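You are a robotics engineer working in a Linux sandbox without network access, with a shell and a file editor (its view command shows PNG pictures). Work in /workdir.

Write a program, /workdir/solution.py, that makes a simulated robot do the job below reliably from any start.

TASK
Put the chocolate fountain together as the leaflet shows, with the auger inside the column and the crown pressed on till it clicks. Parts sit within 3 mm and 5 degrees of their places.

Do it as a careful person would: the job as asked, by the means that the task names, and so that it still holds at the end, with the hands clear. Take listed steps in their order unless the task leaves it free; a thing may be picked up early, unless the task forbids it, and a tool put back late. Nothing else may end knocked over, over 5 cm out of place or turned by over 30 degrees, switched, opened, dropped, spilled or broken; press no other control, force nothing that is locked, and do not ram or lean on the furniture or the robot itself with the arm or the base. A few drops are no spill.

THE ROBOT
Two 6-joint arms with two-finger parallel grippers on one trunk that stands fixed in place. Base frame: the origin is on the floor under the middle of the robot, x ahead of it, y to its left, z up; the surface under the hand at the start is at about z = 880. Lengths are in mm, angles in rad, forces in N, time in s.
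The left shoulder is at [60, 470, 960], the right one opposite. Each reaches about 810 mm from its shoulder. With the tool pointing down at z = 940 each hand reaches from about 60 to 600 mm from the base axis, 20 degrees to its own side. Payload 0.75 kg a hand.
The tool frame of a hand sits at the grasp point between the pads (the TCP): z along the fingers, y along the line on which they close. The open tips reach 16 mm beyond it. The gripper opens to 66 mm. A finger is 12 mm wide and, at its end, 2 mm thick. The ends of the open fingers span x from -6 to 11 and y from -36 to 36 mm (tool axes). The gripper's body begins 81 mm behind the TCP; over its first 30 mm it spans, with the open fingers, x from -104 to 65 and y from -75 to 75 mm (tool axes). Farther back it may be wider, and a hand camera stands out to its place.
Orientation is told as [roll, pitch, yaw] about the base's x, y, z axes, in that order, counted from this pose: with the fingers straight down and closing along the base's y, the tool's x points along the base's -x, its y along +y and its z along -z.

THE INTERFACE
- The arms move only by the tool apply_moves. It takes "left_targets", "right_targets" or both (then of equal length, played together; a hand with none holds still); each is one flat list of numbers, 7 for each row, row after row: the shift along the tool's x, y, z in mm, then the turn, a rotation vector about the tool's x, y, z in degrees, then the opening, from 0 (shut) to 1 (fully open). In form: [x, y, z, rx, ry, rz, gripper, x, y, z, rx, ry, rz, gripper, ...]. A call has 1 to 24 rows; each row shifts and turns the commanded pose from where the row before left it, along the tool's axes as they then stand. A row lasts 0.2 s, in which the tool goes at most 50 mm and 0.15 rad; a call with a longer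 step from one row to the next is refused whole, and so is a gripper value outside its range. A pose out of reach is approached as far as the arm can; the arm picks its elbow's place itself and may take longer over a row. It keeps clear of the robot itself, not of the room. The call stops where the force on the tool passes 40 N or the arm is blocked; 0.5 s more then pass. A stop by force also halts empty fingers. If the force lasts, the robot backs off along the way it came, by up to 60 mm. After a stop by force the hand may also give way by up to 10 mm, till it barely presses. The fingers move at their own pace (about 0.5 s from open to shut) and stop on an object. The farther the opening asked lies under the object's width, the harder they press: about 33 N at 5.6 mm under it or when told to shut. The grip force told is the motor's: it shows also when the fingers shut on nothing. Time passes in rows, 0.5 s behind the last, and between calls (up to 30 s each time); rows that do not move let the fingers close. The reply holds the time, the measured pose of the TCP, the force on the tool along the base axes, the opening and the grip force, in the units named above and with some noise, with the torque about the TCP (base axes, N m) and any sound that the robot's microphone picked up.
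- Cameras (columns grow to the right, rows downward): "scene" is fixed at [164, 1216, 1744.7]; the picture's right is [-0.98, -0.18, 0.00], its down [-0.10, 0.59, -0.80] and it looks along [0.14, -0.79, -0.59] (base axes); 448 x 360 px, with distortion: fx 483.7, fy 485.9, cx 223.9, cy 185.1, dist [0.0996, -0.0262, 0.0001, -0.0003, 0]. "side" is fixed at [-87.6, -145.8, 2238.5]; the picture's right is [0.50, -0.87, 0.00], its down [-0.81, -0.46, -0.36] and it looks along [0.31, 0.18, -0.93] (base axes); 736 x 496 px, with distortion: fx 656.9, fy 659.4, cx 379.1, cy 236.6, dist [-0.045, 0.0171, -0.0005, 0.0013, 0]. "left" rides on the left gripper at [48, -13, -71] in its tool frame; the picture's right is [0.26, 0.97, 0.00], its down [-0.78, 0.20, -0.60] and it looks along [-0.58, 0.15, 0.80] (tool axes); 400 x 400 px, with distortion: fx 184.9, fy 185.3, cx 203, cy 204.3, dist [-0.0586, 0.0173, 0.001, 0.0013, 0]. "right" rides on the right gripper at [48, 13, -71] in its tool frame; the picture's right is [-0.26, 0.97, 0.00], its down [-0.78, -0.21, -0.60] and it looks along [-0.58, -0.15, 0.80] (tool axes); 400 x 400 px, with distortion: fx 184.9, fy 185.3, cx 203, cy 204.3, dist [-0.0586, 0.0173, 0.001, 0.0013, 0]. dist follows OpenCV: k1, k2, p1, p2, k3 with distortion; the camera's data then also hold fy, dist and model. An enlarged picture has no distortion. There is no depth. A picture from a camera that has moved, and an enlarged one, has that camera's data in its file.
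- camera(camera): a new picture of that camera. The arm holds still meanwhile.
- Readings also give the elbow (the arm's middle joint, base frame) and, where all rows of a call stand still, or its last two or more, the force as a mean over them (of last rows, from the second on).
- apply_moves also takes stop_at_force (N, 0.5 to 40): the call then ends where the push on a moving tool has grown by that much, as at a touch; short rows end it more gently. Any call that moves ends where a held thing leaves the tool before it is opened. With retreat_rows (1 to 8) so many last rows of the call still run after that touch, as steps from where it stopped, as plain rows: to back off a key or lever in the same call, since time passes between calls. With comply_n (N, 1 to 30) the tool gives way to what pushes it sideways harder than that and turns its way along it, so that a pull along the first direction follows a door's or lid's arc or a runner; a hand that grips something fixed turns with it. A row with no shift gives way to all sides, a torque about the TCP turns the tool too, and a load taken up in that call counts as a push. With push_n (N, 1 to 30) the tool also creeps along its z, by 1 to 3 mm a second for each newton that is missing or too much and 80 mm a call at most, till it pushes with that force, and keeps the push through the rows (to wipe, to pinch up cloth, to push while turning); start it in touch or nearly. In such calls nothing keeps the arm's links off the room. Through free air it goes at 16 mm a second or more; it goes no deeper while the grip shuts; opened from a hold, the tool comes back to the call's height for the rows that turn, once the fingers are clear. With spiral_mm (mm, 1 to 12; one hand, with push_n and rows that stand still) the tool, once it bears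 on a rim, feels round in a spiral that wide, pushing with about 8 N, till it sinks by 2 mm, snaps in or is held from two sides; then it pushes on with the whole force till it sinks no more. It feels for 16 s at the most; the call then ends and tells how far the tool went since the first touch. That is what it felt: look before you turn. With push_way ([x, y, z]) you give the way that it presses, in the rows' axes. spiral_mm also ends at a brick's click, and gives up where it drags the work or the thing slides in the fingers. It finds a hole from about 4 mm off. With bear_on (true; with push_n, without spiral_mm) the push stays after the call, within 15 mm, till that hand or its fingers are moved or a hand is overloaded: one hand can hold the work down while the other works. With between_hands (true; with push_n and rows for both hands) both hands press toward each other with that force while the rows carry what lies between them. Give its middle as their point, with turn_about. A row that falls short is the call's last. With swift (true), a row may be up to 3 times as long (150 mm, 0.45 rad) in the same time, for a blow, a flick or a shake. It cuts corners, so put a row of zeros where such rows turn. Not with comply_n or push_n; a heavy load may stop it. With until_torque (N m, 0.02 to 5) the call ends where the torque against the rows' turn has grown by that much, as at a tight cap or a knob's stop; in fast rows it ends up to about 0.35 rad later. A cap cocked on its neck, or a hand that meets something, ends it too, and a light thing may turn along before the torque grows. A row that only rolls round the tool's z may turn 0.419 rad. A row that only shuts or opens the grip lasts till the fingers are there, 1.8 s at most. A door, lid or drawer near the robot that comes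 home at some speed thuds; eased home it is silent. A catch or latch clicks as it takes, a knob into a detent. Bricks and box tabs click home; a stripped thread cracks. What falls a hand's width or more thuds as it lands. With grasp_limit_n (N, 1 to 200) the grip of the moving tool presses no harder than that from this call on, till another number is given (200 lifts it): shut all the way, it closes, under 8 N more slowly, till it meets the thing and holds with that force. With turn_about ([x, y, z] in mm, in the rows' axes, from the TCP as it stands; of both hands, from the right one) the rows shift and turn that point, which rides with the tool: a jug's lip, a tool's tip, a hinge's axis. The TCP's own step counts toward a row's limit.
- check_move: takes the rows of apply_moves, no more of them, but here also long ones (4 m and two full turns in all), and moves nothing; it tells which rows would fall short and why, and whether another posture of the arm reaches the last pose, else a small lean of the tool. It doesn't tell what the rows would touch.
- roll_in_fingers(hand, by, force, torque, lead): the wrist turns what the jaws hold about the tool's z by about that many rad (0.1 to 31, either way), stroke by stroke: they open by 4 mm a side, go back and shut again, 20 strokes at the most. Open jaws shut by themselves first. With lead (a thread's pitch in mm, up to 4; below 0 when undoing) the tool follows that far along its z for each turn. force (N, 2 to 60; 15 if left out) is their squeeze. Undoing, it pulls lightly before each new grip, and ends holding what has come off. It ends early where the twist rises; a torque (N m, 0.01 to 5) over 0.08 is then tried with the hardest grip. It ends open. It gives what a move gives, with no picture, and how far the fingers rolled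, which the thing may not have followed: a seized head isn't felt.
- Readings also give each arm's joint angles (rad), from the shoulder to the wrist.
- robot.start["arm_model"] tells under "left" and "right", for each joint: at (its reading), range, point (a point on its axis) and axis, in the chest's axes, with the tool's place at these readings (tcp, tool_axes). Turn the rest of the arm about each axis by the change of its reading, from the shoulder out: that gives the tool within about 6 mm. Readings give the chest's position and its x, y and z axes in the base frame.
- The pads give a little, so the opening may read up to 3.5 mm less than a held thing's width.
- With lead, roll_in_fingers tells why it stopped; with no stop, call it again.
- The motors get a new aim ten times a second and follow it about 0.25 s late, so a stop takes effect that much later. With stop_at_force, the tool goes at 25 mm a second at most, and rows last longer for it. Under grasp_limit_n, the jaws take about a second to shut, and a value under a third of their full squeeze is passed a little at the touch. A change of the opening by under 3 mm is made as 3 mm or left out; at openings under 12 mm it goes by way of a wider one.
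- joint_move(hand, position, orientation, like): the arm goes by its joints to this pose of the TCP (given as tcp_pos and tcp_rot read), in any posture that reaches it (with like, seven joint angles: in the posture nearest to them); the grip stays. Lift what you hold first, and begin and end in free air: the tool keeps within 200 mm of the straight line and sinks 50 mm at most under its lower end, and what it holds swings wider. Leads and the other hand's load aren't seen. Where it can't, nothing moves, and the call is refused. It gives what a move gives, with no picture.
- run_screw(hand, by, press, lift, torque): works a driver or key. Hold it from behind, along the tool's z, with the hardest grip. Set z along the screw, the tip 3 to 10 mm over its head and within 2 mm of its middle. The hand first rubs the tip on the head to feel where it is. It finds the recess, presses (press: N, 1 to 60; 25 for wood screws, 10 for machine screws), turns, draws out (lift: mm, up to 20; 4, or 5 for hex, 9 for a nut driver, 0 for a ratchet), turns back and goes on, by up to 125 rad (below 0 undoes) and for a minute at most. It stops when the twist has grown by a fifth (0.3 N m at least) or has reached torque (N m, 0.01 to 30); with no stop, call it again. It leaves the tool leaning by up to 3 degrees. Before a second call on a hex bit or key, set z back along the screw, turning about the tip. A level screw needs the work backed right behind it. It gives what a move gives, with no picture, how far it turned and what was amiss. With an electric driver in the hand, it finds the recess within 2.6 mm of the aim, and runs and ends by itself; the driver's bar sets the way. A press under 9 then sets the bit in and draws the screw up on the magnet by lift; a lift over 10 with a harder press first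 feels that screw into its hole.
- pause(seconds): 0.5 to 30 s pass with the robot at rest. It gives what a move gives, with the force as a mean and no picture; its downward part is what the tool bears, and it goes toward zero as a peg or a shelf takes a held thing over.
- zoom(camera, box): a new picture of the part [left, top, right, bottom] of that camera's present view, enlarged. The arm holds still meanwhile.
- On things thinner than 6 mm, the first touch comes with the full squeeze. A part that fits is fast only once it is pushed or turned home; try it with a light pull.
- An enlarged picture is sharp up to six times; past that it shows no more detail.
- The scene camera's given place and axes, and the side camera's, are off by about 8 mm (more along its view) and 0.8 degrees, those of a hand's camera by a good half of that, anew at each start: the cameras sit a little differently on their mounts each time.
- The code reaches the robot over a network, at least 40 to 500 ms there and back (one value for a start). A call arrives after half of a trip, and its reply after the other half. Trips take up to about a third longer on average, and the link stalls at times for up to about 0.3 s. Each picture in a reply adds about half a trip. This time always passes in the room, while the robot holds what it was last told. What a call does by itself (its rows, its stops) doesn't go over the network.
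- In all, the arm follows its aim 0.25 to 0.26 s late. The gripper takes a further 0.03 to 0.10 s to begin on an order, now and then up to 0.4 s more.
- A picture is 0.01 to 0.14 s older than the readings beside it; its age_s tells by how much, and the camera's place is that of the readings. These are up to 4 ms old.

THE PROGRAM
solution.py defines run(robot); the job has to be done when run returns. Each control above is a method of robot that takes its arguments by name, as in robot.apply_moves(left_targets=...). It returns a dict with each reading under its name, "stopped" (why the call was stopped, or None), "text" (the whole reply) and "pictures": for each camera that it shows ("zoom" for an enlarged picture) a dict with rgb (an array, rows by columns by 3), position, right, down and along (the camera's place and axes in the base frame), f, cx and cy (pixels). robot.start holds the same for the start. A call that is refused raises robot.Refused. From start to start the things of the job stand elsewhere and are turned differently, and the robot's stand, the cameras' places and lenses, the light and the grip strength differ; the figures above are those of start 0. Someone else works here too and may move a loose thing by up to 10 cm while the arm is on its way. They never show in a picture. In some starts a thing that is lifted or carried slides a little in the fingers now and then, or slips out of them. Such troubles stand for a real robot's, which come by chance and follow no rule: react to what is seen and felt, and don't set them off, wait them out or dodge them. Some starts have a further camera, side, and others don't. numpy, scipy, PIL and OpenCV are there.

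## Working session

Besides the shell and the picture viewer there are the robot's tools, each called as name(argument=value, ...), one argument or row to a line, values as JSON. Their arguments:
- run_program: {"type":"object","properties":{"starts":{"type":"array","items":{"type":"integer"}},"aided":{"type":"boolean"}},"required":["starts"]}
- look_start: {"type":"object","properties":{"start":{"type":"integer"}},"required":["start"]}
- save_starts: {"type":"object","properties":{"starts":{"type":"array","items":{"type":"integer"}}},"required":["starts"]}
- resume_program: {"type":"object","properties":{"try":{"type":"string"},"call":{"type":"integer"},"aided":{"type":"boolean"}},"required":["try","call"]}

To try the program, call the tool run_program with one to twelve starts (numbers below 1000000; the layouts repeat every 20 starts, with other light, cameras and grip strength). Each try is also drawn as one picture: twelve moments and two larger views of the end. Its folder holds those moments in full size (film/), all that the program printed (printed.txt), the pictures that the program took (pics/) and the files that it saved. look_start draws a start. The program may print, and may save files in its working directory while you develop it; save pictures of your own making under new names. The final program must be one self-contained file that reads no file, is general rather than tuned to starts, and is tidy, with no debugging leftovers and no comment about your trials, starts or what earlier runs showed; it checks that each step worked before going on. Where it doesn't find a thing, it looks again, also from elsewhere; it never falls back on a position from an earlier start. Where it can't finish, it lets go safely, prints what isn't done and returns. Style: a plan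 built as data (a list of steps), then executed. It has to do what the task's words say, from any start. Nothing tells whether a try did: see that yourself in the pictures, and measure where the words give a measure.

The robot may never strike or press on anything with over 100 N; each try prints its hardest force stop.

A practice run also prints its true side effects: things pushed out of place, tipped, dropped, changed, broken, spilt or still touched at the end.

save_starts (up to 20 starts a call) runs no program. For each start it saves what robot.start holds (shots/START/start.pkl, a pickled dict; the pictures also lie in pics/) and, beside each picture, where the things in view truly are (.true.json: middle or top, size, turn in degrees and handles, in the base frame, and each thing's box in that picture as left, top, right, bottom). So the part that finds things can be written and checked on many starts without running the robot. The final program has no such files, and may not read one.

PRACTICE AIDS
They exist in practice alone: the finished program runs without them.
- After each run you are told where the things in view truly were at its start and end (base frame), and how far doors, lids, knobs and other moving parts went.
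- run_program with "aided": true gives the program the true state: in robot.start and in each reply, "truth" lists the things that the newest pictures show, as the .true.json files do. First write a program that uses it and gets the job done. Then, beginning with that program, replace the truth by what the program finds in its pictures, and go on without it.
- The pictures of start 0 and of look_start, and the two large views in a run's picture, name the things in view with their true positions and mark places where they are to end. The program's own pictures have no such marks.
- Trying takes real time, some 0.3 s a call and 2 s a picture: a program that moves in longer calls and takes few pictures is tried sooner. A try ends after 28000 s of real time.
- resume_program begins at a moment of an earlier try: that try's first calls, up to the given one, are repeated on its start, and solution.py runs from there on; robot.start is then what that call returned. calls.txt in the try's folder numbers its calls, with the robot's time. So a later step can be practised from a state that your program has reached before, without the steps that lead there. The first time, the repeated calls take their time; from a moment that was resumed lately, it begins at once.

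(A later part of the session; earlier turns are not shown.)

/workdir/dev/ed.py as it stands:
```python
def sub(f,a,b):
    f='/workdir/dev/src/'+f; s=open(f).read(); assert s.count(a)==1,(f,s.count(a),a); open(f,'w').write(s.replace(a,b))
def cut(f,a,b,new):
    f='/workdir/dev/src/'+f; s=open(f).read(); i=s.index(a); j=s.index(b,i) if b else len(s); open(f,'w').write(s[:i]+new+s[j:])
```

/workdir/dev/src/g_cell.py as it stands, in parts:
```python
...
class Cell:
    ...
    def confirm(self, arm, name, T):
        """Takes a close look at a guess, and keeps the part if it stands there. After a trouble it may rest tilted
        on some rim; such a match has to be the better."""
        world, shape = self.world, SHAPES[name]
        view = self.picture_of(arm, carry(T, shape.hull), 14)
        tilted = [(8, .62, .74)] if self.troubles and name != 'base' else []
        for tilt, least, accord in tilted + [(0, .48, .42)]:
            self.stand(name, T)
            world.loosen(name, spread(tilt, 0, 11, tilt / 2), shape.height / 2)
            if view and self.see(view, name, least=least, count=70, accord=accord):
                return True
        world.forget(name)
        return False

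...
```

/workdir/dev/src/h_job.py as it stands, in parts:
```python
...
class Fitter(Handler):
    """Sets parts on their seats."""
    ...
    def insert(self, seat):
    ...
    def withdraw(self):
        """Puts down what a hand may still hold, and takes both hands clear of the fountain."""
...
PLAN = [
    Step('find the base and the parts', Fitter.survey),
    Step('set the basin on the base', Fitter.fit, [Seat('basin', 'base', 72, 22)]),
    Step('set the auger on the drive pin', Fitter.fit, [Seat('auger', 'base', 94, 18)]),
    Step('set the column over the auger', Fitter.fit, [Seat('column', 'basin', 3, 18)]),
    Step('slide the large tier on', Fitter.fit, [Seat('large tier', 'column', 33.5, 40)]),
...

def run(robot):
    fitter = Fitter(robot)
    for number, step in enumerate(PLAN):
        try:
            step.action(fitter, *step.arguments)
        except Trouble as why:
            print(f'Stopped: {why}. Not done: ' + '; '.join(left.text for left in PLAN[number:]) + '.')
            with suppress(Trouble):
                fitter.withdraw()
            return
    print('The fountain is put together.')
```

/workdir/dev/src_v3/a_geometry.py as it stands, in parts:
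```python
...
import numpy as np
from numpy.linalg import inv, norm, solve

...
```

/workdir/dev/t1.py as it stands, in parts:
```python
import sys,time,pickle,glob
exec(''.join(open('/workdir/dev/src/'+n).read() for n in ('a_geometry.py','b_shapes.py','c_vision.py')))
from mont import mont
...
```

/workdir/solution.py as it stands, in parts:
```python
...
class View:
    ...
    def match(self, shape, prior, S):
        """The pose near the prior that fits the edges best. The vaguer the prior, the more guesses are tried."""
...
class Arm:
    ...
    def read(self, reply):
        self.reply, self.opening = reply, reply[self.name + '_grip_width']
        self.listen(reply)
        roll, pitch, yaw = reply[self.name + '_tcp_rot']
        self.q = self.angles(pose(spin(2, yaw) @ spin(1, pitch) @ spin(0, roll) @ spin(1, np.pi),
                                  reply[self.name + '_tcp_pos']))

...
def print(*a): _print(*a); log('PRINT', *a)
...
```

run_program(
  starts=[227,223,232,238],
  aided=true,
)

```text
start 227: the program ran to its end; ended at 1484 s after 1390 calls; force stops 0; side effects: none; picture: runs/023_start227/film.png
truly, at the start (base frame, mm): fountain base middle [440.0, 50.0, 936.0], turned -90.0 degrees; fountain basin middle [405.0, 350.0, 903.0], turned -90.0 degrees; fountain auger middle [353.0, 210.0, 961.0], turned -90.0 degrees; fountain column middle [579.0, 92.0, 966.0], turned -154.0 degrees; large fountain tier middle [442.0, -170.0, 903.0], turned -88.0 degrees; medium fountain tier middle [347.0, -281.0, 902.0], turned -88.0 degrees; small fountain tier middle [470.0, -317.0, 901.0], turned -88.0 degrees; fountain crown middle [325.0, -152.0, 899.0], turned -88.0 degrees; blue tray middle [402.0, -235.0, 886.0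], turned -88.0 degrees; blue tray middle [413.0, 310.0, 891.0], turned -90.0 degrees; leaflet middle [628.0, -215.0, 1013.0], turned -90.0 degrees
truly, at the end (base frame, mm): fountain base middle [440.0, 50.0, 936.0], turned -90.0 degrees; fountain basin middle [440.0, 49.0, 970.0], turned -102.0 degrees; fountain auger middle [440.0, 50.0, 1050.0], turned -137.0 degrees; fountain column middle [440.0, 50.0, 1042.0], turned -135.0 degrees; large fountain tier middle [440.0, 50.0, 1008.0], turned -107.0 degrees; medium fountain tier middle [440.0, 50.0, 1051.0], turned -90.0 degrees; small fountain tier middle [440.0, 49.0, 1090.0], turned -24.0 degrees; fountain crown middle [335.0, -173.0, 899.0], turned 92.0 degrees; jar lid middle [600.0, -480.0, 972.0], turned -80.0 degrees; ramekin middle [420.0, 610.0, 903.0], turned -90.0 degrees; blue tray middle [413.0, 310.0, 891.0], turned -90.0 degrees; blue tray middle [402.0, -235.0, 886.0], turned -88.0 degrees; popping corn jar middle [600.0, -480.0, 927.0], turned -80.0 degrees; kitchen scale tare button middle [564.0, 385.0, 899.0], slid to -0.0 (shut 0.0, open 2.0); ramekin middle [550.0, 620.0, 903.0], turned -90.0 degrees; leaflet middle [628.0, -215.0, 1013.0], turned -90.0 degrees
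truly, parts that move: kitchen scale tare button slides from 0 (shut) to 2 (open) mm: -0 at the start, -0 to -0 on the way, -0 at the end; top right pantry counter drawer slides from 0 (shut) to 705 (open) mm: 0 at the start, 0 to 0 on the way, 0 at the end
Taking stock: injected slip.
Taking stock: injected slip.
Taking stock: injected slip.
Taking stock: injected slip.
Taking stock: not found: crown.
Taking stock: not found: crown.
Taking stock: the crown is not where it was.
Taking stock: the crown is not where it was.
Taking stock: the crown is not where it was.
Taking stock: the crown is not where it was.
Taking stock: the crown is not where it was.
Taking stock: not found: crown.
Taking stock: the crown is not where it was.
Stopped: the crown does not get onto its seat. Not done: press the crown on till it clicks; take the hands clear.
cpu 336 calls 1390 pics 929 clock 1484

start 223: the program ran to its end; ended at 663 s after 529 calls; force stops 0; side effects: fountain tier large was dropped, not set down; fountain basin was dropped, not set down; picture: runs/023_start223/film.png
truly, at the start (base frame, mm): fountain base middle [390.0, 50.0, 936.0], turned -90.0 degrees; fountain basin middle [342.0, 361.0, 903.0], turned -94.0 degrees; fountain auger middle [281.0, 225.0, 961.0], turned -94.0 degrees; fountain column middle [598.0, 110.0, 966.0], turned 35.0 degrees; large fountain tier middle [393.0, -144.0, 903.0], turned -91.0 degrees; medium fountain tier middle [293.0, -251.0, 902.0], turned -91.0 degrees; small fountain tier middle [414.0, -292.0, 901.0], turned -91.0 degrees; fountain crown middle [277.0, -120.0, 899.0], turned -91.0 degrees; blue tray middle [350.0, -207.0, 886.0], turned -91.0 degrees; leaflet middle [578.0, -215.0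, 1013.0], turned -90.0 degrees; blue tray middle [347.0, 321.0, 891.0], turned -94.0 degrees; jar lid middle [550.0, -480.0, 972.0], turned -80.0 degrees; chopped peanut jar middle [727.0, -103.0, 1236.0], turned -90.0 degrees; kitchen scale tare button middle [514.0, 385.0, 899.0], slid to -0.0 (shut 0.0, open 2.0); wafer pack middle [723.0, -191.0, 975.0], turned -93.0 degrees; popping corn jar middle [550.0, -480.0, 927.0], turned -80.0 degrees
truly, at the end (base frame, mm): fountain base middle [390.0, 50.0, 936.0], turned -90.0 degrees; fountain basin middle [390.0, 50.0, 970.0], turned -131.0 degrees; fountain auger middle [390.0, 50.0, 1050.0], turned -147.0 degrees; fountain column middle [391.0, 50.0, 1042.0], turned 58.0 degrees; large fountain tier middle [390.0, 49.0, 1008.0], turned -130.0 degrees; medium fountain tier middle [391.0, 50.0, 1051.0], turned -20.0 degrees; small fountain tier middle [391.0, 49.0, 1090.0], turned -87.0 degrees; fountain crown middle [391.0, 50.0, 1130.0], turned -137.0 degrees; jar lid middle [550.0, -480.0, 972.0], turned -80.0 degrees; blue tray middle [347.0, 321.0, 891.0], turned -94.0 degrees; ramekin middle [370.0, 610.0, 903.0], turned -90.0 degrees; kitchen scale tare button middle [514.0, 385.0, 899.0], slid to -0.0 (shut 0.0, open 2.0); popping corn jar middle [550.0, -480.0, 927.0], turned -80.0 degrees; blue tray middle [350.0, -207.0, 886.0], turned -91.0 degrees; ramekin middle [500.0, 620.0, 903.0], turned -90.0 degrees; leaflet middle [578.0, -215.0, 1013.0], turned -90.0 degrees
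truly, parts that move: kitchen scale tare button slides from 0 (shut) to 2 (open) mm: -0 at the start, -0 to -0 on the way, -0 at the end; top right pantry counter drawer slides from 0 (shut) to 705 (open) mm: 0 at the start, 0 to 0 on the way, 0 at the end; middle pantry counter cupboard door turns from 0 (shut) to 94 (open) degrees: 0 at the start, 0 to 0 on the way, 0 at the end
Taking stock: injected slip.
Taking stock: injected slip.
Taking stock: injected slip.
Taking stock: injected slip.
Taking stock: injected slip.
The fountain is put together.
cpu 37 calls 529 pics 217 clock 663

start 232: the program ran to its end; ended at 671 s after 597 calls; force stops 0; side effects: fountain basin was dropped, not set down; fountain tier large was dropped, not set down; picture: runs/023_start232/film.png
truly, at the start (base frame, mm): fountain base middle [390.0, 100.0, 936.0], turned -90.0 degrees; fountain basin middle [350.0, 409.0, 903.0], turned -89.0 degrees; fountain auger middle [300.0, 268.0, 961.0], turned -89.0 degrees; fountain column middle [432.0, 273.0, 971.0], turned -89.0 degrees; large fountain tier middle [375.0, -104.0, 903.0], turned -90.0 degrees; medium fountain tier middle [276.0, -212.0, 902.0], turned -90.0 degrees; small fountain tier middle [398.0, -252.0, 901.0], turned -90.0 degrees; fountain crown middle [258.0, -82.0, 899.0], turned -90.0 degrees; blue tray middle [332.0, -167.0, 886.0], turned -90.0 degrees; leaflet middle [578.0, -165.0, 1013.0], turned -90.0 degrees; blue tray middle [358.0, 369.0, 891.0], turned -89.0 degrees
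truly, at the end (base frame, mm): fountain base middle [390.0, 100.0, 936.0], turned -90.0 degrees; fountain basin middle [390.0, 99.0, 970.0], turned -126.0 degrees; fountain auger middle [390.0, 100.0, 1050.0], turned -84.0 degrees; fountain column middle [390.0, 100.0, 1042.0], turned -103.0 degrees; large fountain tier middle [390.0, 100.0, 1008.0], turned -107.0 degrees; medium fountain tier middle [390.0, 100.0, 1051.0], turned -34.0 degrees; small fountain tier middle [390.0, 100.0, 1090.0], turned -65.0 degrees; fountain crown middle [390.0, 100.0, 1130.0], turned -95.0 degrees; jar lid middle [550.0, -430.0, 972.0], turned -80.0 degrees; blue tray middle [358.0, 369.0, 891.0], turned -89.0 degrees; popping corn jar middle [550.0, -430.0, 927.0], turned -80.0 degrees; kitchen scale tare button middle [514.0, 435.0, 899.0], slid to -0.0 (shut 0.0, open 2.0); ramekin middle [370.0, 660.0, 903.0], turned -90.0 degrees; kitchen scale middle [600.0, 490.0, 889.0], turned -90.0 degrees; ramekin middle [500.0, 670.0, 903.0], turned -90.0 degrees; blue tray middle [332.0, -167.0, 886.0], turned -90.0 degrees
truly, parts that move: kitchen scale tare button slides from 0 (shut) to 2 (open) mm: -0 at the start, -0 to -0 on the way, -0 at the end; left pantry counter cupboard door turns from 0 (shut) to 94 (open) degrees: 0 at the start, 0 to 0 on the way, 0 at the end; top right pantry counter drawer slides from 0 (shut) to 705 (open) mm: 0 at the start, 0 to 0 on the way, 0 at the end; dial turns from 0 (shut) to 355 (open) degrees: 0 at the start, 0 to 0 on the way, 0 at the end; middle pantry counter cupboard door turns from 0 (shut) to 94 (open) degrees: 0 at the start, 0 to 0 on the way, 0 at the end
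Taking stock: injected slip.
Taking stock: injected slip.
Taking stock: the right arm stopped: stopped in row 8 (right hand): the held thing left the tool; the commanded pose is now the measured one.
Taking stock: injected slip.
The fountain is put together.
cpu 52 calls 597 pics 282 clock 671

start 238: the program ran to its end; ended at 876 s after 587 calls; force stops 0; side effects: none; picture: runs/023_start238/film.png
truly, at the start (base frame, mm): fountain base middle [440.0, 0.0, 936.0], turned -90.0 degrees; fountain basin middle [387.0, 319.0, 903.0], turned -88.0 degrees; fountain auger middle [340.0, 177.0, 961.0], turned -88.0 degrees; fountain column middle [304.0, 5.0, 966.0], turned -104.0 degrees; large fountain tier middle [447.0, -193.0, 903.0], turned -91.0 degrees; medium fountain tier middle [347.0, -300.0, 902.0], turned -91.0 degrees; small fountain tier middle [468.0, -341.0, 901.0], turned -91.0 degrees; fountain crown middle [331.0, -187.0, 899.0], turned -112.0 degrees; blue tray middle [404.0, -256.0, 886.0], turned -91.0 degrees; blue tray middle [396.0, 279.0, 891.0], turned -88.0 degrees; leaflet middle [628.0, -265.0, 1013.0], turned -90.0 degrees; kitchen scale tare button middle [564.0, 335.0, 899.0], slid to -0.0 (shut 0.0, open 2.0)
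truly, at the end (base frame, mm): fountain base middle [440.0, 0.0, 936.0], turned -90.0 degrees; fountain basin middle [441.0, -1.0, 970.0], turned -122.0 degrees; fountain auger middle [440.0, 0.0, 1050.0], turned -137.0 degrees; fountain column middle [441.0, -1.0, 1042.0], turned -106.0 degrees; large fountain tier middle [442.0, -1.0, 1008.0], turned -141.0 degrees; medium fountain tier middle [441.0, -1.0, 1051.0], turned -75.0 degrees; small fountain tier middle [441.0, -1.0, 1090.0], turned -39.0 degrees; fountain crown middle [441.0, -1.0, 1130.0], turned -144.0 degrees; ramekin middle [420.0, 560.0, 903.0], turned -90.0 degrees; jar lid middle [600.0, -530.0, 972.0], turned -80.0 degrees; blue tray middle [396.0, 280.0, 891.0], turned -88.0 degrees; blue tray middle [404.0, -256.0, 886.0], turned -91.0 degrees; popping corn jar middle [600.0, -530.0, 927.0], turned -80.0 degrees; kitchen scale tare button middle [564.0, 335.0, 899.0], slid to -0.0 (shut 0.0, open 2.0); ramekin middle [550.0, 570.0, 903.0], turned -90.0 degrees; leaflet middle [628.0, -265.0, 1013.0], turned -90.0 degrees
truly, parts that move: kitchen scale tare button slides from 0 (shut) to 2 (open) mm: -0 at the start, -0 to -0 on the way, -0 at the end; nut mill crank turns from 0 (shut) to 360 (open) degrees: 0 at the start, 0 to 0 on the way, 0 at the end; top right pantry counter drawer slides from 0 (shut) to 705 (open) mm: 0 at the start, 0 to 0 on the way, 0 at the end; middle pantry counter cupboard door turns from 0 (shut) to 94 (open) degrees: 0 at the start, 0 to 0 on the way, 0 at the end
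Taking stock: injected slip.
Taking stock: injected slip.
Taking stock: injected slip.
Taking stock: injected slip.
Taking stock: injected slip.
The fountain is put together.
cpu 43 calls 587 pics 259 clock 876
```

```bash
cd /workdir/dev; cat > /tmp/e.py <<'E'
import sys; sys.path.insert(0,'/workdir/dev')
from ed import *
sub('g_cell.py', "on some rim; such a match has to be the better.", "on some rim; to believe that takes a closer match.")
sub('a_geometry.py', "from numpy.linalg import inv, norm, solve", "from numpy.linalg import LinAlgError, inv, norm, solve")
cut('h_job.py', "def run(robot):", None, '''def run(robot):
    fitter, failures = Fitter(robot), (Trouble, robot.Refused, LinAlgError)
    for number, step in enumerate(PLAN):
        try:
            step.action(fitter, *step.arguments)
        except failures as why:
            print(f'Stopped: {why}. Not done: ' + '; '.join(left.text for left in PLAN[number:]) + '.')
            with suppress(*failures):
                fitter.withdraw()
            return
    print('The fountain is put together.')
''')
E
python /tmp/e.py; ./build.sh final; cd /workdir; awk 'length>120{print FILENAME": "FNR}' solution.py; python -m pyflakes solution.py 2>&1 | head; python - <<'E'
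import ast,collections,re
src=open('/workdir/solution.py').read(); t=ast.parse(src)
words=collections.Counter(re.findall(r'[A-Za-z_]\w*',src))
for n in ast.walk(t):
    if isinstance(n,(ast.FunctionDef,ast.ClassDef)) and words[n.name]<2: print('unused',n.name)
    if isinstance(n,ast.Name) and isinstance(n.ctx,ast.Store) and words[n.id]<2: print('unused var',n.id,n.lineno)
    if isinstance(n,ast.Attribute) and isinstance(n.ctx,ast.Store) and words[n.attr]<2: print('unused attr',n.attr)
    if isinstance(n,ast.FunctionDef):
        body={x.id for x in ast.walk(n) if isinstance(x,ast.Name) and isinstance(x.ctx,ast.Load)}
        for a in n.args.args:
            if a.arg not in body and a.arg!='self': print('unused arg',n.name,a.arg)
        for x in ast.walk(n):
            if isinstance(x,ast.Name) and isinstance(x.ctx,ast.Store) and x.id not in body and x.id!='_': print('unused local',n.name,x.id)
E
grep -nE "open\(|truth|pickle|log\(|#.*(start|trial|run )" solution.py; grep -n "^ *#" solution.py | cut -c1-140
```

```text
1378 /workdir/solution.py
python3.13: No module named pyflakes
unused run
unused arg outline eye
unused __getitem__
24:# ---------------------------------------------------------------------------------------------------------- geometry
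110:# ------------------------------------------------------------------------------------------------------------ shapes
232:# ------------------------------------------------------------------------------------------------------------ vision
360:# -------------------------------------------------------------------------------------------------------------- arms
366:    # The joints' lag: friction without load, and the growth of friction and of sag with each N m.
480:# -------------------------------------------------------------------------------------------------------- estimation
589:# -------------------------------------------------------------------------------------------------------- free space
595:# Fixed things behind the fountain's place, as boxes from its foot: the leaning leaflet in three steps, and the shelf.
687:# ------------------------------------------------------------------------------------------------ looking and moving
976:# ---------------------------------------------------------------------------------------------------------- handling
1169:# ----------------------------------------------------------------------------------------------------------- the job
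1171:# A part's foot ends at a height over its host's foot. The fit is close over the last mm of the way, given as entry.
```

run_program(
  starts=[300,301,302,303,304,305,306,307,308,309,310,311],
)

```text
start 300: the program ran to its end; ended at 545 s after 418 calls; force stops 0; side effects: none; picture: runs/024_start300/film.png
truly, at the start (base frame, mm): fountain base middle [390.0, 150.0, 936.0], turned -90.0 degrees; fountain basin middle [345.0, 473.0, 903.0], turned -87.0 degrees; fountain auger middle [299.0, 331.0, 961.0], turned -87.0 degrees; fountain column middle [564.0, 185.0, 966.0], turned 108.0 degrees; large fountain tier middle [402.0, -51.0, 903.0], turned -90.0 degrees; medium fountain tier middle [304.0, -160.0, 902.0], turned -90.0 degrees; small fountain tier middle [426.0, -199.0, 901.0], turned -90.0 degrees; fountain crown middle [285.0, -30.0, 899.0], turned -90.0 degrees; blue tray middle [360.0, -115.0, 886.0], turned -90.0 degrees; leaflet middle [578.0, -115.0, 1013.0], turned -90.0 degrees; blue tray middle [355.0, 433.0, 891.0], turned -87.0 degrees; kitchen scale tare button middle [514.0, 485.0, 899.0], slid to -0.0 (shut 0.0, open 2.0); jar lid middle [550.0, -380.0, 972.0], turned -80.0 degrees; chocolate chip jar middle [727.0, 129.0, 1236.0], turned -90.0 degrees; popping corn jar middle [550.0, -380.0, 927.0], turned -80.0 degrees
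truly, at the end (base frame, mm): fountain base middle [390.0, 150.0, 936.0], turned -90.0 degrees; fountain basin middle [391.0, 149.0, 970.0], turned -132.0 degrees; fountain auger middle [390.0, 150.0, 1050.0], turned -169.0 degrees; fountain column middle [391.0, 149.0, 1042.0], turned 128.0 degrees; large fountain tier middle [391.0, 149.0, 1008.0], turned -120.0 degrees; medium fountain tier middle [391.0, 149.0, 1051.0], turned -108.0 degrees; small fountain tier middle [391.0, 149.0, 1090.0], turned -67.0 degrees; fountain crown middle [391.0, 149.0, 1130.0], turned -92.0 degrees; jar lid middle [550.0, -380.0, 972.0], turned -80.0 degrees; blue tray middle [354.0, 434.0, 891.0], turned -87.0 degrees; kitchen scale tare button middle [514.0, 485.0, 899.0], slid to -0.0 (shut 0.0, open 2.0); popping corn jar middle [550.0, -380.0, 927.0], turned -80.0 degrees; ramekin middle [370.0, 710.0, 903.0], turned -90.0 degrees; kitchen scale middle [600.0, 540.0, 889.0], turned -90.0 degrees
truly, parts that move: kitchen scale tare button slides from 0 (shut) to 2 (open) mm: -0 at the start, -0 to -0 on the way, -0 at the end; middle pantry counter cupboard door turns from 0 (shut) to 94 (open) degrees: 0 at the start, 0 to 0 on the way, 0 at the end
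The fountain is put together.

start 301: the program ran to its end; ended at 509 s after 450 calls; force stops 0; side effects: none; picture: runs/024_start301/film.png
truly, at the start (base frame, mm): fountain base middle [390.0, 100.0, 936.0], turned -90.0 degrees; fountain basin middle [355.0, 400.0, 903.0], turned -90.0 degrees; fountain auger middle [303.0, 260.0, 961.0], turned -90.0 degrees; fountain column middle [435.0, 263.0, 971.0], turned -90.0 degrees; large fountain tier middle [377.0, -103.0, 903.0], turned -88.0 degrees; medium fountain tier middle [282.0, -215.0, 902.0], turned -88.0 degrees; small fountain tier middle [405.0, -250.0, 901.0], turned -88.0 degrees; fountain crown middle [260.0, -85.0, 899.0], turned -88.0 degrees; blue tray middle [337.0, -168.0, 886.0], turned -88.0 degrees; leaflet middle [578.0, -165.0, 1013.0], turned -90.0 degrees; blue tray middle [363.0, 360.0, 891.0], turned -90.0 degrees
truly, at the end (base frame, mm): fountain base middle [390.0, 100.0, 936.0], turned -90.0 degrees; fountain basin middle [391.0, 99.0, 970.0], turned -125.0 degrees; fountain auger middle [390.0, 100.0, 1050.0], turned -41.0 degrees; fountain column middle [390.0, 99.0, 1042.0], turned -103.0 degrees; large fountain tier middle [390.0, 98.0, 1008.0], turned -111.0 degrees; medium fountain tier middle [390.0, 99.0, 1051.0], turned -83.0 degrees; small fountain tier middle [390.0, 99.0, 1090.0], turned -82.0 degrees; fountain crown middle [390.0, 99.0, 1130.0], turned -94.0 degrees; jar lid middle [550.0, -430.0, 972.0], turned -80.0 degrees; blue tray middle [363.0, 360.0, 891.0], turned -90.0 degrees; kitchen scale tare button middle [514.0, 435.0, 899.0], slid to -0.0 (shut 0.0, open 2.0); popping corn jar middle [550.0, -430.0, 927.0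], turned -80.0 degrees; ramekin middle [370.0, 660.0, 903.0], turned -90.0 degrees; kitchen scale middle [600.0, 490.0, 889.0], turned -90.0 degrees; ramekin middle [500.0, 670.0, 903.0], turned -90.0 degrees; blue tray middle [337.0, -168.0, 886.0], turned -88.0 degrees
truly, parts that move: kitchen scale tare button slides from 0 (shut) to 2 (open) mm: -0 at the start, -0 to -0 on the way, -0 at the end; top right pantry counter drawer slides from 0 (shut) to 705 (open) mm: 0 at the start, 0 to 0 on the way, 0 at the end
The fountain is put together.

start 302: the program ran to its end; ended at 620 s after 514 calls; force stops 0; side effects: none; picture: runs/024_start302/film.png
truly, at the start (base frame, mm): fountain base middle [390.0, 100.0, 936.0], turned -90.0 degrees; fountain basin middle [323.0, 414.0, 903.0], turned -85.0 degrees; fountain auger middle [294.0, 271.0, 961.0], turned -91.0 degrees; fountain column middle [255.0, 154.0, 966.0], turned -19.0 degrees; large fountain tier middle [381.0, -104.0, 903.0], turned -90.0 degrees; medium fountain tier middle [283.0, -213.0, 902.0], turned -90.0 degrees; small fountain tier middle [395.0, -241.0, 901.0], turned 6.0 degrees; fountain crown middle [252.0, 43.0, 894.0], turned 1.0 degrees; blue tray middle [339.0, -168.0, 886.0], turned -90.0 degrees; leaflet middle [578.0, -165.0, 1013.0], turned -90.0 degrees; blue tray middle [356.0, 370.0, 891.0], turned -91.0 degrees
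truly, at the end (base frame, mm): fountain base middle [390.0, 100.0, 936.0], turned -90.0 degrees; fountain basin middle [391.0, 99.0, 970.0], turned -123.0 degrees; fountain auger middle [390.0, 100.0, 1050.0], turned -83.0 degrees; fountain column middle [390.0, 100.0, 1042.0], turned -55.0 degrees; large fountain tier middle [390.0, 100.0, 1008.0], turned -97.0 degrees; medium fountain tier middle [390.0, 99.0, 1051.0], turned -61.0 degrees; small fountain tier middle [390.0, 99.0, 1090.0], turned 2.0 degrees; fountain crown middle [390.0, 100.0, 1130.0], turned -9.0 degrees; jar lid middle [550.0, -430.0, 972.0], turned -80.0 degrees; blue tray middle [356.0, 370.0, 891.0], turned -91.0 degrees; kitchen scale tare button middle [514.0, 435.0, 899.0], slid to -0.0 (shut 0.0, open 2.0); popping corn jar middle [550.0, -430.0, 927.0], turned -80.0 degrees; ramekin middle [370.0, 660.0, 903.0], turned -90.0 degrees; kitchen scale middle [600.0, 490.0, 889.0], turned -90.0 degrees; ramekin middle [500.0, 670.0, 903.0], turned -90.0 degrees
truly, parts that move: kitchen scale tare button slides from 0 (shut) to 2 (open) mm: -0 at the start, -0 to -0 on the way, -0 at the end; top right pantry counter drawer slides from 0 (shut) to 705 (open) mm: 0 at the start, 0 to 0 on the way, 0 at the end; middle pantry counter cupboard door turns from 0 (shut) to 94 (open) degrees: 0 at the start, 0 to 0 on the way, 0 at the end
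Taking stock: the right arm stopped: stopped in row 10 (right hand): the held thing left the tool; the commanded pose is now the measured one.
Taking stock: the left arm stopped: stopped in row 8 (left hand): the held thing left the tool; the commanded pose is now the measured one.
Taking stock: the crown does not show on its seat.
The fountain is put together.

start 303: the program ran to its end; ended at 544 s after 453 calls; force stops 0; side effects: none; picture: runs/024_start303/film.png
truly, at the start (base frame, mm): fountain base middle [390.0, 50.0, 936.0], turned -90.0 degrees; fountain basin middle [342.0, 361.0, 903.0], turned -94.0 degrees; fountain auger middle [281.0, 225.0, 961.0], turned -94.0 degrees; fountain column middle [598.0, 110.0, 966.0], turned 35.0 degrees; large fountain tier middle [393.0, -144.0, 903.0], turned -91.0 degrees; medium fountain tier middle [293.0, -251.0, 902.0], turned -91.0 degrees; small fountain tier middle [414.0, -292.0, 901.0], turned -91.0 degrees; fountain crown middle [277.0, -120.0, 899.0], turned -91.0 degrees; blue tray middle [350.0, -207.0, 886.0], turned -91.0 degrees; blue tray middle [347.0, 321.0, 891.0], turned -94.0 degrees; leaflet middle [578.0, -215.0, 1013.0], turned -90.0 degrees; kitchen scale tare button middle [514.0, 385.0, 899.0], slid to -0.0 (shut 0.0, open 2.0)
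truly, at the end (base frame, mm): fountain base middle [390.0, 50.0, 936.0], turned -90.0 degrees; fountain basin middle [391.0, 49.0, 970.0], turned -125.0 degrees; fountain auger middle [390.0, 50.0, 1050.0], turned -146.0 degrees; fountain column middle [391.0, 49.0, 1042.0], turned 17.0 degrees; large fountain tier middle [391.0, 49.0, 1008.0], turned -106.0 degrees; medium fountain tier middle [391.0, 49.0, 1051.0], turned -44.0 degrees; small fountain tier middle [391.0, 49.0, 1090.0], turned -28.0 degrees; fountain crown middle [391.0, 49.0, 1130.0], turned -100.0 degrees; jar lid middle [550.0, -480.0, 972.0], turned -80.0 degrees; blue tray middle [347.0, 321.0, 891.0], turned -94.0 degrees; ramekin middle [370.0, 610.0, 903.0], turned -90.0 degrees; kitchen scale tare button middle [514.0, 385.0, 899.0], slid to -0.0 (shut 0.0, open 2.0); popping corn jar middle [550.0, -480.0, 927.0], turned -80.0 degrees; ramekin middle [500.0, 620.0, 903.0], turned -90.0 degrees; blue tray middle [350.0, -207.0, 886.0], turned -91.0 degrees; leaflet middle [578.0, -215.0, 1013.0], turned -90.0 degrees
truly, parts that move: kitchen scale tare button slides from 0 (shut) to 2 (open) mm: -0 at the start, -0 to -0 on the way, -0 at the end; top right pantry counter drawer slides from 0 (shut) to 705 (open) mm: 0 at the start, 0 to 0 on the way, 0 at the end
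The fountain is put together.

start 304: the program ran to its end; ended at 520 s after 468 calls; force stops 0; side effects: none; picture: runs/024_start304/film.png
truly, at the start (base frame, mm): fountain base middle [390.0, 50.0, 936.0], turned -90.0 degrees; fountain basin middle [334.0, 358.0, 903.0], turned -87.0 degrees; fountain auger middle [291.0, 215.0, 961.0], turned -87.0 degrees; fountain column middle [422.0, 226.0, 971.0], turned -87.0 degrees; large fountain tier middle [378.0, -151.0, 903.0], turned -91.0 degrees; medium fountain tier middle [278.0, -258.0, 902.0], turned -91.0 degrees; small fountain tier middle [399.0, -300.0, 901.0], turned -91.0 degrees; fountain crown middle [257.0, -159.0, 899.0], turned -173.0 degrees; blue tray middle [335.0, -214.0, 886.0], turned -91.0 degrees; blue tray middle [345.0, 318.0, 891.0], turned -87.0 degrees; leaflet middle [578.0, -215.0, 1013.0], turned -90.0 degrees; kitchen scale tare button middle [514.0, 385.0, 899.0], slid to -0.0 (shut 0.0, open 2.0)
truly, at the end (base frame, mm): fountain base middle [390.0, 50.0, 936.0], turned -90.0 degrees; fountain basin middle [390.0, 49.0, 970.0], turned -116.0 degrees; fountain auger middle [390.0, 50.0, 1050.0], turned -139.0 degrees; fountain column middle [391.0, 49.0, 1042.0], turned -98.0 degrees; large fountain tier middle [391.0, 49.0, 1008.0], turned -115.0 degrees; medium fountain tier middle [391.0, 49.0, 1051.0], turned -117.0 degrees; small fountain tier middle [391.0, 49.0, 1090.0], turned -39.0 degrees; fountain crown middle [391.0, 49.0, 1130.0], turned -174.0 degrees; jar lid middle [550.0, -480.0, 972.0], turned -80.0 degrees; blue tray middle [344.0, 319.0, 891.0], turned -87.0 degrees; popping corn jar middle [550.0, -480.0, 927.0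], turned -80.0 degrees; ramekin middle [370.0, 610.0, 903.0], turned -90.0 degrees; kitchen scale tare button middle [514.0, 385.0, 899.0], slid to -0.0 (shut 0.0, open 2.0); ramekin middle [500.0, 620.0, 903.0], turned -90.0 degrees; blue tray middle [335.0, -214.0, 886.0], turned -91.0 degrees; leaflet middle [578.0, -215.0, 1013.0], turned -90.0 degrees
truly, parts that move: kitchen scale tare button slides from 0 (shut) to 2 (open) mm: -0 at the start, -0 to -0 on the way, -0 at the end; nut mill crank turns from 0 (shut) to 360 (open) degrees: 0 at the start, 0 to 0 on the way, 0 at the end; top right pantry counter drawer slides from 0 (shut) to 705 (open) mm: 0 at the start, 0 to 0 on the way, 0 at the end
The fountain is put together.

start 305: the program ran to its end; ended at 710 s after 463 calls; force stops 0; side effects: none; picture: runs/024_start305/film.png
truly, at the start (base frame, mm): fountain base middle [440.0, -50.0, 936.0], turned -90.0 degrees; fountain basin middle [395.0, 257.0, 903.0], turned -89.0 degrees; fountain auger middle [346.0, 116.0, 961.0], turned -89.0 degrees; fountain column middle [592.0, -26.0, 966.0], turned 50.0 degrees; large fountain tier middle [448.0, -248.0, 903.0], turned -91.0 degrees; medium fountain tier middle [343.0, -381.0, 902.0], turned -95.0 degrees; small fountain tier middle [468.0, -397.0, 901.0], turned -91.0 degrees; fountain crown middle [318.0, -205.0, 899.0], turned -67.0 degrees; blue tray middle [404.0, 217.0, 891.0], turned -89.0 degrees; blue tray middle [404.0, -311.0, 886.0], turned -91.0 degrees; leaflet middle [628.0, -315.0, 1013.0], turned -90.0 degrees; kitchen scale tare button middle [564.0, 285.0, 899.0], slid to -0.0 (shut 0.0, open 2.0)
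truly, at the end (base frame, mm): fountain base middle [440.0, -50.0, 936.0], turned -90.0 degrees; fountain basin middle [441.0, -50.0, 970.0], turned -89.0 degrees; fountain auger middle [440.0, -50.0, 1050.0], turned -120.0 degrees; fountain column middle [441.0, -50.0, 1042.0], turned 60.0 degrees; large fountain tier middle [441.0, -50.0, 1008.0], turned -80.0 degrees; medium fountain tier middle [441.0, -50.0, 1051.0], turned -99.0 degrees; small fountain tier middle [441.0, -50.0, 1090.0], turned -26.0 degrees; fountain crown middle [441.0, -50.0, 1130.0], turned -35.0 degrees; ramekin middle [420.0, 510.0, 903.0], turned -90.0 degrees; blue tray middle [404.0, -311.0, 886.0], turned -91.0 degrees; ramekin middle [550.0, 520.0, 903.0], turned -90.0 degrees; jar lid middle [600.0, -580.0, 972.0], turned -80.0 degrees; nut mill crank middle [600.0, 692.0, 1052.0], turned to 0.0 degrees (shut 0.0, open 360.0); blue tray middle [404.0, 217.0, 891.0], turned -89.0 degrees; leaflet middle [628.0, -315.0, 1013.0], turned -90.0 degrees; kitchen scale tare button middle [564.0, 285.0, 899.0], slid to -0.0 (shut 0.0, open 2.0)
truly, parts that move: kitchen scale tare button slides from 0 (shut) to 2 (open) mm: -0 at the start, -0 to -0 on the way, -0 at the end; nut mill crank turns from 0 (shut) to 360 (open) degrees: 0 at the start, 0 to 0 on the way, 0 at the end; left pantry counter cupboard door turns from 0 (shut) to 94 (open) degrees: 0 at the start, 0 to 0 on the way, 0 at the end; top right pantry counter drawer slides from 0 (shut) to 705 (open) mm: 0 at the start, 0 to 0 on the way, 0 at the end; middle pantry counter cupboard door turns from 0 (shut) to 94 (open) degrees: 0 at the start, 0 to 0 on the way, 0 at the end
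The fountain is put together.

start 306: the program ran to its end; ended at 579 s after 441 calls; force stops 0; side effects: none; picture: runs/024_start306/film.png
truly, at the start (base frame, mm): fountain base middle [490.0, 0.0, 936.0], turned -90.0 degrees; fountain basin middle [444.0, 320.0, 903.0], turned -87.0 degrees; fountain auger middle [399.0, 178.0, 961.0], turned -87.0 degrees; fountain column middle [641.0, 12.0, 966.0], turned 26.0 degrees; large fountain tier middle [477.0, -191.0, 903.0], turned -91.0 degrees; medium fountain tier middle [377.0, -299.0, 902.0], turned -91.0 degrees; small fountain tier middle [499.0, -340.0, 901.0], turned -91.0 degrees; fountain crown middle [360.0, -169.0, 899.0], turned -91.0 degrees; blue tray middle [434.0, -255.0, 886.0], turned -91.0 degrees; blue tray middle [454.0, 281.0, 891.0], turned -87.0 degrees
truly, at the end (base frame, mm): fountain base middle [490.0, 0.0, 936.0], turned -90.0 degrees; fountain basin middle [491.0, 0.0, 970.0], turned -92.0 degrees; fountain auger middle [490.0, 0.0, 1050.0], turned -122.0 degrees; fountain column middle [491.0, 0.0, 1042.0], turned 25.0 degrees; large fountain tier middle [491.0, 1.0, 1008.0], turned -126.0 degrees; medium fountain tier middle [491.0, 0.0, 1051.0], turned -44.0 degrees; small fountain tier middle [491.0, 0.0, 1090.0], turned -87.0 degrees; fountain crown middle [491.0, 0.0, 1130.0], turned -60.0 degrees; ramekin middle [470.0, 560.0, 903.0], turned -90.0 degrees; blue tray middle [454.0, 281.0, 891.0], turned -87.0 degrees; blue tray middle [434.0, -255.0, 886.0], turned -91.0 degrees; jar lid middle [650.0, -530.0, 972.0], turned -80.0 degrees
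truly, parts that move: kitchen scale tare button slides from 0 (shut) to 2 (open) mm: -0 at the start, -0 to -0 on the way, -0 at the end; top right pantry counter drawer slides from 0 (shut) to 705 (open) mm: 0 at the start, 0 to 0 on the way, 0 at the end; middle pantry counter cupboard door turns from 0 (shut) to 94 (open) degrees: 0 at the start, 0 to 0 on the way, 0 at the end
The fountain is put together.

start 307: the program ran to its end; ended at 620 s after 568 calls; force stops 0; side effects: none; picture: runs/024_start307/film.png
truly, at the start (base frame, mm): fountain base middle [440.0, 50.0, 936.0], turned -90.0 degrees; fountain basin middle [405.0, 350.0, 903.0], turned -90.0 degrees; fountain auger middle [353.0, 210.0, 961.0], turned -90.0 degrees; fountain column middle [579.0, 92.0, 966.0], turned -154.0 degrees; large fountain tier middle [442.0, -169.0, 903.0], turned -88.0 degrees; medium fountain tier middle [347.0, -281.0, 902.0], turned -88.0 degrees; small fountain tier middle [470.0, -317.0, 901.0], turned -88.0 degrees; fountain crown middle [325.0, -152.0, 899.0], turned -88.0 degrees; blue tray middle [402.0, -235.0, 886.0], turned -88.0 degrees; blue tray middle [413.0, 310.0, 891.0], turned -90.0 degrees; leaflet middle [628.0, -215.0, 1013.0], turned -90.0 degrees
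truly, at the end (base frame, mm): fountain base middle [440.0, 50.0, 936.0], turned -90.0 degrees; fountain basin middle [440.0, 50.0, 970.0], turned -110.0 degrees; fountain auger middle [440.0, 50.0, 1050.0], turned -81.0 degrees; fountain column middle [440.0, 50.0, 1042.0], turned -137.0 degrees; large fountain tier middle [440.0, 49.0, 1008.0], turned -121.0 degrees; medium fountain tier middle [440.0, 50.0, 1051.0], turned -33.0 degrees; small fountain tier middle [440.0, 50.0, 1090.0], turned -27.0 degrees; fountain crown middle [440.0, 50.0, 1130.0], turned -85.0 degrees; jar lid middle [600.0, -480.0, 972.0], turned -80.0 degrees; ramekin middle [420.0, 610.0, 903.0], turned -90.0 degrees; blue tray middle [413.0, 310.0, 891.0], turned -90.0 degrees; blue tray middle [402.0, -235.0, 886.0], turned -88.0 degrees; popping corn jar middle [600.0, -480.0, 927.0], turned -80.0 degrees; kitchen scale tare button middle [564.0, 385.0, 899.0], slid to -0.0 (shut 0.0, open 2.0); ramekin middle [550.0, 620.0, 903.0], turned -90.0 degrees; leaflet middle [628.0, -215.0, 1013.0], turned -90.0 degrees
truly, parts that move: kitchen scale tare button slides from 0 (shut) to 2 (open) mm: -0 at the start, -0 to -0 on the way, -0 at the end; top right pantry counter drawer slides from 0 (shut) to 705 (open) mm: 0 at the start, 0 to 0 on the way, 0 at the end
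Taking stock: the basin is not where it was.
Taking stock: the right arm stopped: stopped in row 7 (right hand): the held thing left the tool; the commanded pose is now the measured one.
The fountain is put together.

start 308: the program ran to its end; ended at 585 s after 481 calls; force stops 0; side effects: none; picture: runs/024_start308/film.png
truly, at the start (base frame, mm): fountain base middle [490.0, 150.0, 936.0], turned -90.0 degrees; fountain basin middle [437.0, 463.0, 903.0], turned -86.0 degrees; fountain auger middle [394.0, 321.0, 961.0], turned -86.0 degrees; fountain column middle [469.0, 319.0, 971.0], turned -101.0 degrees; large fountain tier middle [488.0, -28.0, 903.0], turned -92.0 degrees; medium fountain tier middle [387.0, -134.0, 902.0], turned -92.0 degrees; small fountain tier middle [507.0, -177.0, 901.0], turned -92.0 degrees; fountain crown middle [371.0, -4.0, 899.0], turned -92.0 degrees; blue tray middle [444.0, -91.0, 886.0], turned -92.0 degrees; blue tray middle [447.0, 424.0, 891.0], turned -86.0 degrees; leaflet middle [678.0, -115.0, 1013.0], turned -90.0 degrees
truly, at the end (base frame, mm): fountain base middle [490.0, 150.0, 936.0], turned -90.0 degrees; fountain basin middle [491.0, 150.0, 970.0], turned -122.0 degrees; fountain auger middle [490.0, 150.0, 1050.0], turned -148.0 degrees; fountain column middle [491.0, 149.0, 1042.0], turned -69.0 degrees; large fountain tier middle [491.0, 149.0, 1008.0], turned -128.0 degrees; medium fountain tier middle [491.0, 149.0, 1051.0], turned -80.0 degrees; small fountain tier middle [491.0, 149.0, 1090.0], turned -131.0 degrees; fountain crown middle [491.0, 149.0, 1130.0], turned -99.0 degrees; blue tray middle [447.0, 424.0, 891.0], turned -86.0 degrees; jar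 lid middle [650.0, -380.0, 972.0], turned -80.0 degrees; kitchen scale tare button middle [614.0, 485.0, 899.0], slid to -0.0 (shut 0.0, open 2.0); popping corn jar middle [650.0, -380.0, 927.0], turned -80.0 degrees
truly, parts that move: kitchen scale tare button slides from 0 (shut) to 2 (open) mm: -0 at the start, -0 to -0 on the way, -0 at the end; top right pantry counter drawer slides from 0 (shut) to 705 (open) mm: 0 at the start, 0 to 0 on the way, 0 at the end; middle pantry counter cupboard door turns from 0 (shut) to 94 (open) degrees: 0 at the start, 0 to 0 on the way, 0 at the end
The fountain is put together.

start 309: the program ran to its end; ended at 537 s after 547 calls; force stops 0; side effects: none; picture: runs/024_start309/film.png
truly, at the start (base frame, mm): fountain base middle [440.0, 50.0, 936.0], turned -90.0 degrees; fountain basin middle [388.0, 370.0, 903.0], turned -90.0 degrees; fountain auger middle [336.0, 230.0, 961.0], turned -90.0 degrees; fountain column middle [601.0, 69.0, 966.0], turned 21.0 degrees; large fountain tier middle [427.0, -145.0, 903.0], turned -88.0 degrees; medium fountain tier middle [332.0, -257.0, 902.0], turned -88.0 degrees; small fountain tier middle [455.0, -293.0, 901.0], turned -88.0 degrees; fountain crown middle [294.0, -126.0, 899.0], turned -88.0 degrees; blue tray middle [387.0, -210.0, 886.0], turned -88.0 degrees; blue tray middle [396.0, 330.0, 891.0], turned -90.0 degrees; leaflet middle [628.0, -215.0, 1013.0], turned -90.0 degrees
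truly, at the end (base frame, mm): fountain base middle [440.0, 50.0, 936.0], turned -90.0 degrees; fountain basin middle [439.0, 50.0, 970.0], turned -121.0 degrees; fountain auger middle [440.0, 50.0, 1050.0], turned -111.0 degrees; fountain column middle [439.0, 49.0, 1042.0], turned 72.0 degrees; large fountain tier middle [439.0, 49.0, 1008.0], turned -111.0 degrees; medium fountain tier middle [439.0, 49.0, 1051.0], turned -38.0 degrees; small fountain tier middle [439.0, 49.0, 1090.0], turned -92.0 degrees; fountain crown middle [439.0, 49.0, 1130.0], turned -89.0 degrees; jar lid middle [600.0, -480.0, 972.0], turned -80.0 degrees; blue tray middle [396.0, 330.0, 891.0], turned -90.0 degrees; ramekin middle [420.0, 610.0, 903.0], turned -90.0 degrees; popping corn jar middle [600.0, -480.0, 927.0], turned -80.0 degrees; kitchen scale tare button middle [564.0, 385.0, 899.0], slid to -0.0 (shut 0.0, open 2.0); blue tray middle [387.0, -210.0, 886.0], turned -88.0 degrees; ramekin middle [550.0, 620.0, 903.0], turned -90.0 degrees; leaflet middle [628.0, -215.0, 1013.0], turned -90.0 degrees
truly, parts that move: kitchen scale tare button slides from 0 (shut) to 2 (open) mm: -0 at the start, -0 to -0 on the way, -0 at the end; top right pantry counter drawer slides from 0 (shut) to 705 (open) mm: 0 at the start, 0 to 0 on the way, 0 at the end
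The fountain is put together.

start 310: the program ran to its end; ended at 665 s after 479 calls; force stops 0; side effects: none; picture: runs/024_start310/film.png
truly, at the start (base frame, mm): fountain base middle [440.0, 100.0, 936.0], turned -90.0 degrees; fountain basin middle [389.0, 405.0, 903.0], turned -86.0 degrees; fountain auger middle [346.0, 262.0, 961.0], turned -86.0 degrees; fountain column middle [618.0, 151.0, 966.0], turned -46.0 degrees; large fountain tier middle [452.0, -101.0, 903.0], turned -90.0 degrees; medium fountain tier middle [354.0, -210.0, 902.0], turned -90.0 degrees; small fountain tier middle [476.0, -249.0, 901.0], turned -90.0 degrees; fountain crown middle [333.0, -60.0, 899.0], turned -149.0 degrees; blue tray middle [410.0, -165.0, 886.0], turned -90.0 degrees; blue tray middle [400.0, 366.0, 891.0], turned -86.0 degrees; leaflet middle [628.0, -165.0, 1013.0], turned -90.0 degrees
truly, at the end (base frame, mm): fountain base middle [440.0, 100.0, 936.0], turned -90.0 degrees; fountain basin middle [441.0, 100.0, 970.0], turned -120.0 degrees; fountain auger middle [440.0, 100.0, 1050.0], turned -94.0 degrees; fountain column middle [440.0, 99.0, 1042.0], turned -33.0 degrees; large fountain tier middle [441.0, 99.0, 1008.0], turned -106.0 degrees; medium fountain tier middle [440.0, 99.0, 1051.0], turned -112.0 degrees; small fountain tier middle [440.0, 99.0, 1090.0], turned -78.0 degrees; fountain crown middle [440.0, 99.0, 1130.0], turned -158.0 degrees; blue tray middle [400.0, 366.0, 891.0], turned -86.0 degrees; jar lid middle [600.0, -430.0, 972.0], turned -80.0 degrees; kitchen scale tare button middle [564.0, 435.0, 899.0], slid to -0.0 (shut 0.0, open 2.0); ramekin middle [420.0, 660.0, 903.0], turned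 -90.0 degrees; popping corn jar middle [600.0, -430.0, 927.0], turned -80.0 degrees
truly, parts that move: kitchen scale tare button slides from 0 (shut) to 2 (open) mm: -0 at the start, -0 to -0 on the way, -0 at the end; top right pantry counter drawer slides from 0 (shut) to 705 (open) mm: 0 at the start, 0 to 0 on the way, 0 at the end; middle pantry counter cupboard door turns from 0 (shut) to 94 (open) degrees: 0 at the start, 0 to 0 on the way, 0 at the end
Taking stock: the left arm stopped: stopped in row 8 (left hand): the held thing left the tool; the commanded pose is now the measured one.
The fountain is put together.

start 311: the program ran to its end; ended at 497 s after 475 calls; force stops 0; side effects: none; picture: runs/024_start311/film.png
truly, at the start (base frame, mm): fountain base middle [390.0, 50.0, 936.0], turned -90.0 degrees; fountain basin middle [353.0, 355.0, 903.0], turned -91.0 degrees; fountain auger middle [300.0, 216.0, 961.0], turned -91.0 degrees; fountain column middle [542.0, 128.0, 966.0], turned -111.0 degrees; large fountain tier middle [392.0, -144.0, 903.0], turned -89.0 degrees; medium fountain tier middle [295.0, -254.0, 902.0], turned -89.0 degrees; small fountain tier middle [418.0, -292.0, 901.0], turned -89.0 degrees; fountain crown middle [275.0, -125.0, 899.0], turned -89.0 degrees; blue tray middle [351.0, -209.0, 886.0], turned -89.0 degrees; leaflet middle [578.0, -215.0, 1013.0], turned -90.0 degrees; blue tray middle [361.0, 315.0, 891.0], turned -91.0 degrees; jar lid middle [550.0, -480.0, 972.0], turned -80.0 degrees; kitchen scale tare button middle [514.0, 385.0, 899.0], slid to -0.0 (shut 0.0, open 2.0); chopped peanut jar middle [727.0, -103.0, 1236.0], turned -90.0 degrees; popping corn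 jar middle [550.0, -480.0, 927.0], turned -80.0 degrees
truly, at the end (base frame, mm): fountain base middle [390.0, 50.0, 936.0], turned -90.0 degrees; fountain basin middle [391.0, 50.0, 970.0], turned -121.0 degrees; fountain auger middle [390.0, 50.0, 1050.0], turned -145.0 degrees; fountain column middle [391.0, 50.0, 1042.0], turned -107.0 degrees; large fountain tier middle [391.0, 50.0, 1008.0], turned -105.0 degrees; medium fountain tier middle [391.0, 50.0, 1051.0], turned -43.0 degrees; small fountain tier middle [391.0, 50.0, 1090.0], turned -31.0 degrees; fountain crown middle [391.0, 50.0, 1130.0], turned -95.0 degrees; jar lid middle [550.0, -480.0, 972.0], turned -80.0 degrees; blue tray middle [361.0, 315.0, 891.0], turned -90.0 degrees; ramekin middle [370.0, 610.0, 903.0], turned -90.0 degrees; kitchen scale tare button middle [514.0, 385.0, 899.0], slid to -0.0 (shut 0.0, open 2.0); popping corn jar middle [550.0, -480.0, 927.0], turned -80.0 degrees; ramekin middle [500.0, 620.0, 903.0], turned -90.0 degrees; blue tray middle [351.0, -209.0, 886.0], turned -89.0 degrees; kitchen scale middle [600.0, 440.0, 889.0], turned -90.0 degrees
truly, parts that move: kitchen scale tare button slides from 0 (shut) to 2 (open) mm: -0 at the start, -0 to -0 on the way, -0 at the end; nut mill crank turns from 0 (shut) to 360 (open) degrees: 0 at the start, 0 to 0 on the way, 0 at the end; middle pantry counter cupboard door turns from 0 (shut) to 94 (open) degrees: 0 at the start, 0 to 0 on the way, 0 at the end
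The fountain is put together.
```

```bash
cd /workdir/runs; cmp <(cat ../dev/src/[a-h]_*.py) ../solution.py && echo same; ls 024_start302 | head; head -3 024_start302/calls.txt | cut -c1-200; for d in 024_*; do echo $d $(grep -ciE "snap|click" $d/calls.txt) $(grep -ci thud $d/calls.txt); done; grep -iE "left the tool|snap|click|thud" 024_start302/calls.txt | cut -c1-220; tail -32 024_start302/calls.txt | cut -c1-130
```

```text
same
calls.txt
film
film.png
pics
printed.txt
solution.py
1 4.1 s apply_moves
2 5.5 s apply_moves
3 6.7 s pause
024_start300 0 0
024_start301 0 0
024_start302 0 0
024_start303 0 0
024_start304 0 0
024_start305 0 0
024_start306 0 0
024_start307 0 0
024_start308 0 0
024_start309 0 0
024_start310 0 0
024_start311 0 0
483 578.8 s apply_moves
484 580.1 s apply_moves
485 581.2 s apply_moves
486 582.5 s apply_moves
487 583.8 s apply_moves
488 584.0 s zoom
489 584.3 s zoom
490 584.7 s zoom
491 586.0 s apply_moves
492 587.1 s apply_moves
493 588.2 s apply_moves
494 589.3 s apply_moves
495 590.4 s apply_moves
496 591.5 s apply_moves
497 592.6 s apply_moves
498 593.9 s apply_moves
499 595.0 s apply_moves
500 596.1 s apply_moves
501 597.2 s apply_moves
502 598.2 s apply_moves
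503 599.3 s apply_moves
504 600.4 s apply_moves
505 601.6 s apply_moves
506 603.9 s apply_moves
507 605.4 s apply_moves
508 608.3 s apply_moves
509 608.4 s zoom
510 608.9 s zoom
511 611.0 s apply_moves
512 611.1 s zoom
513 615.4 s apply_moves
514 620.3 s apply_moves
```

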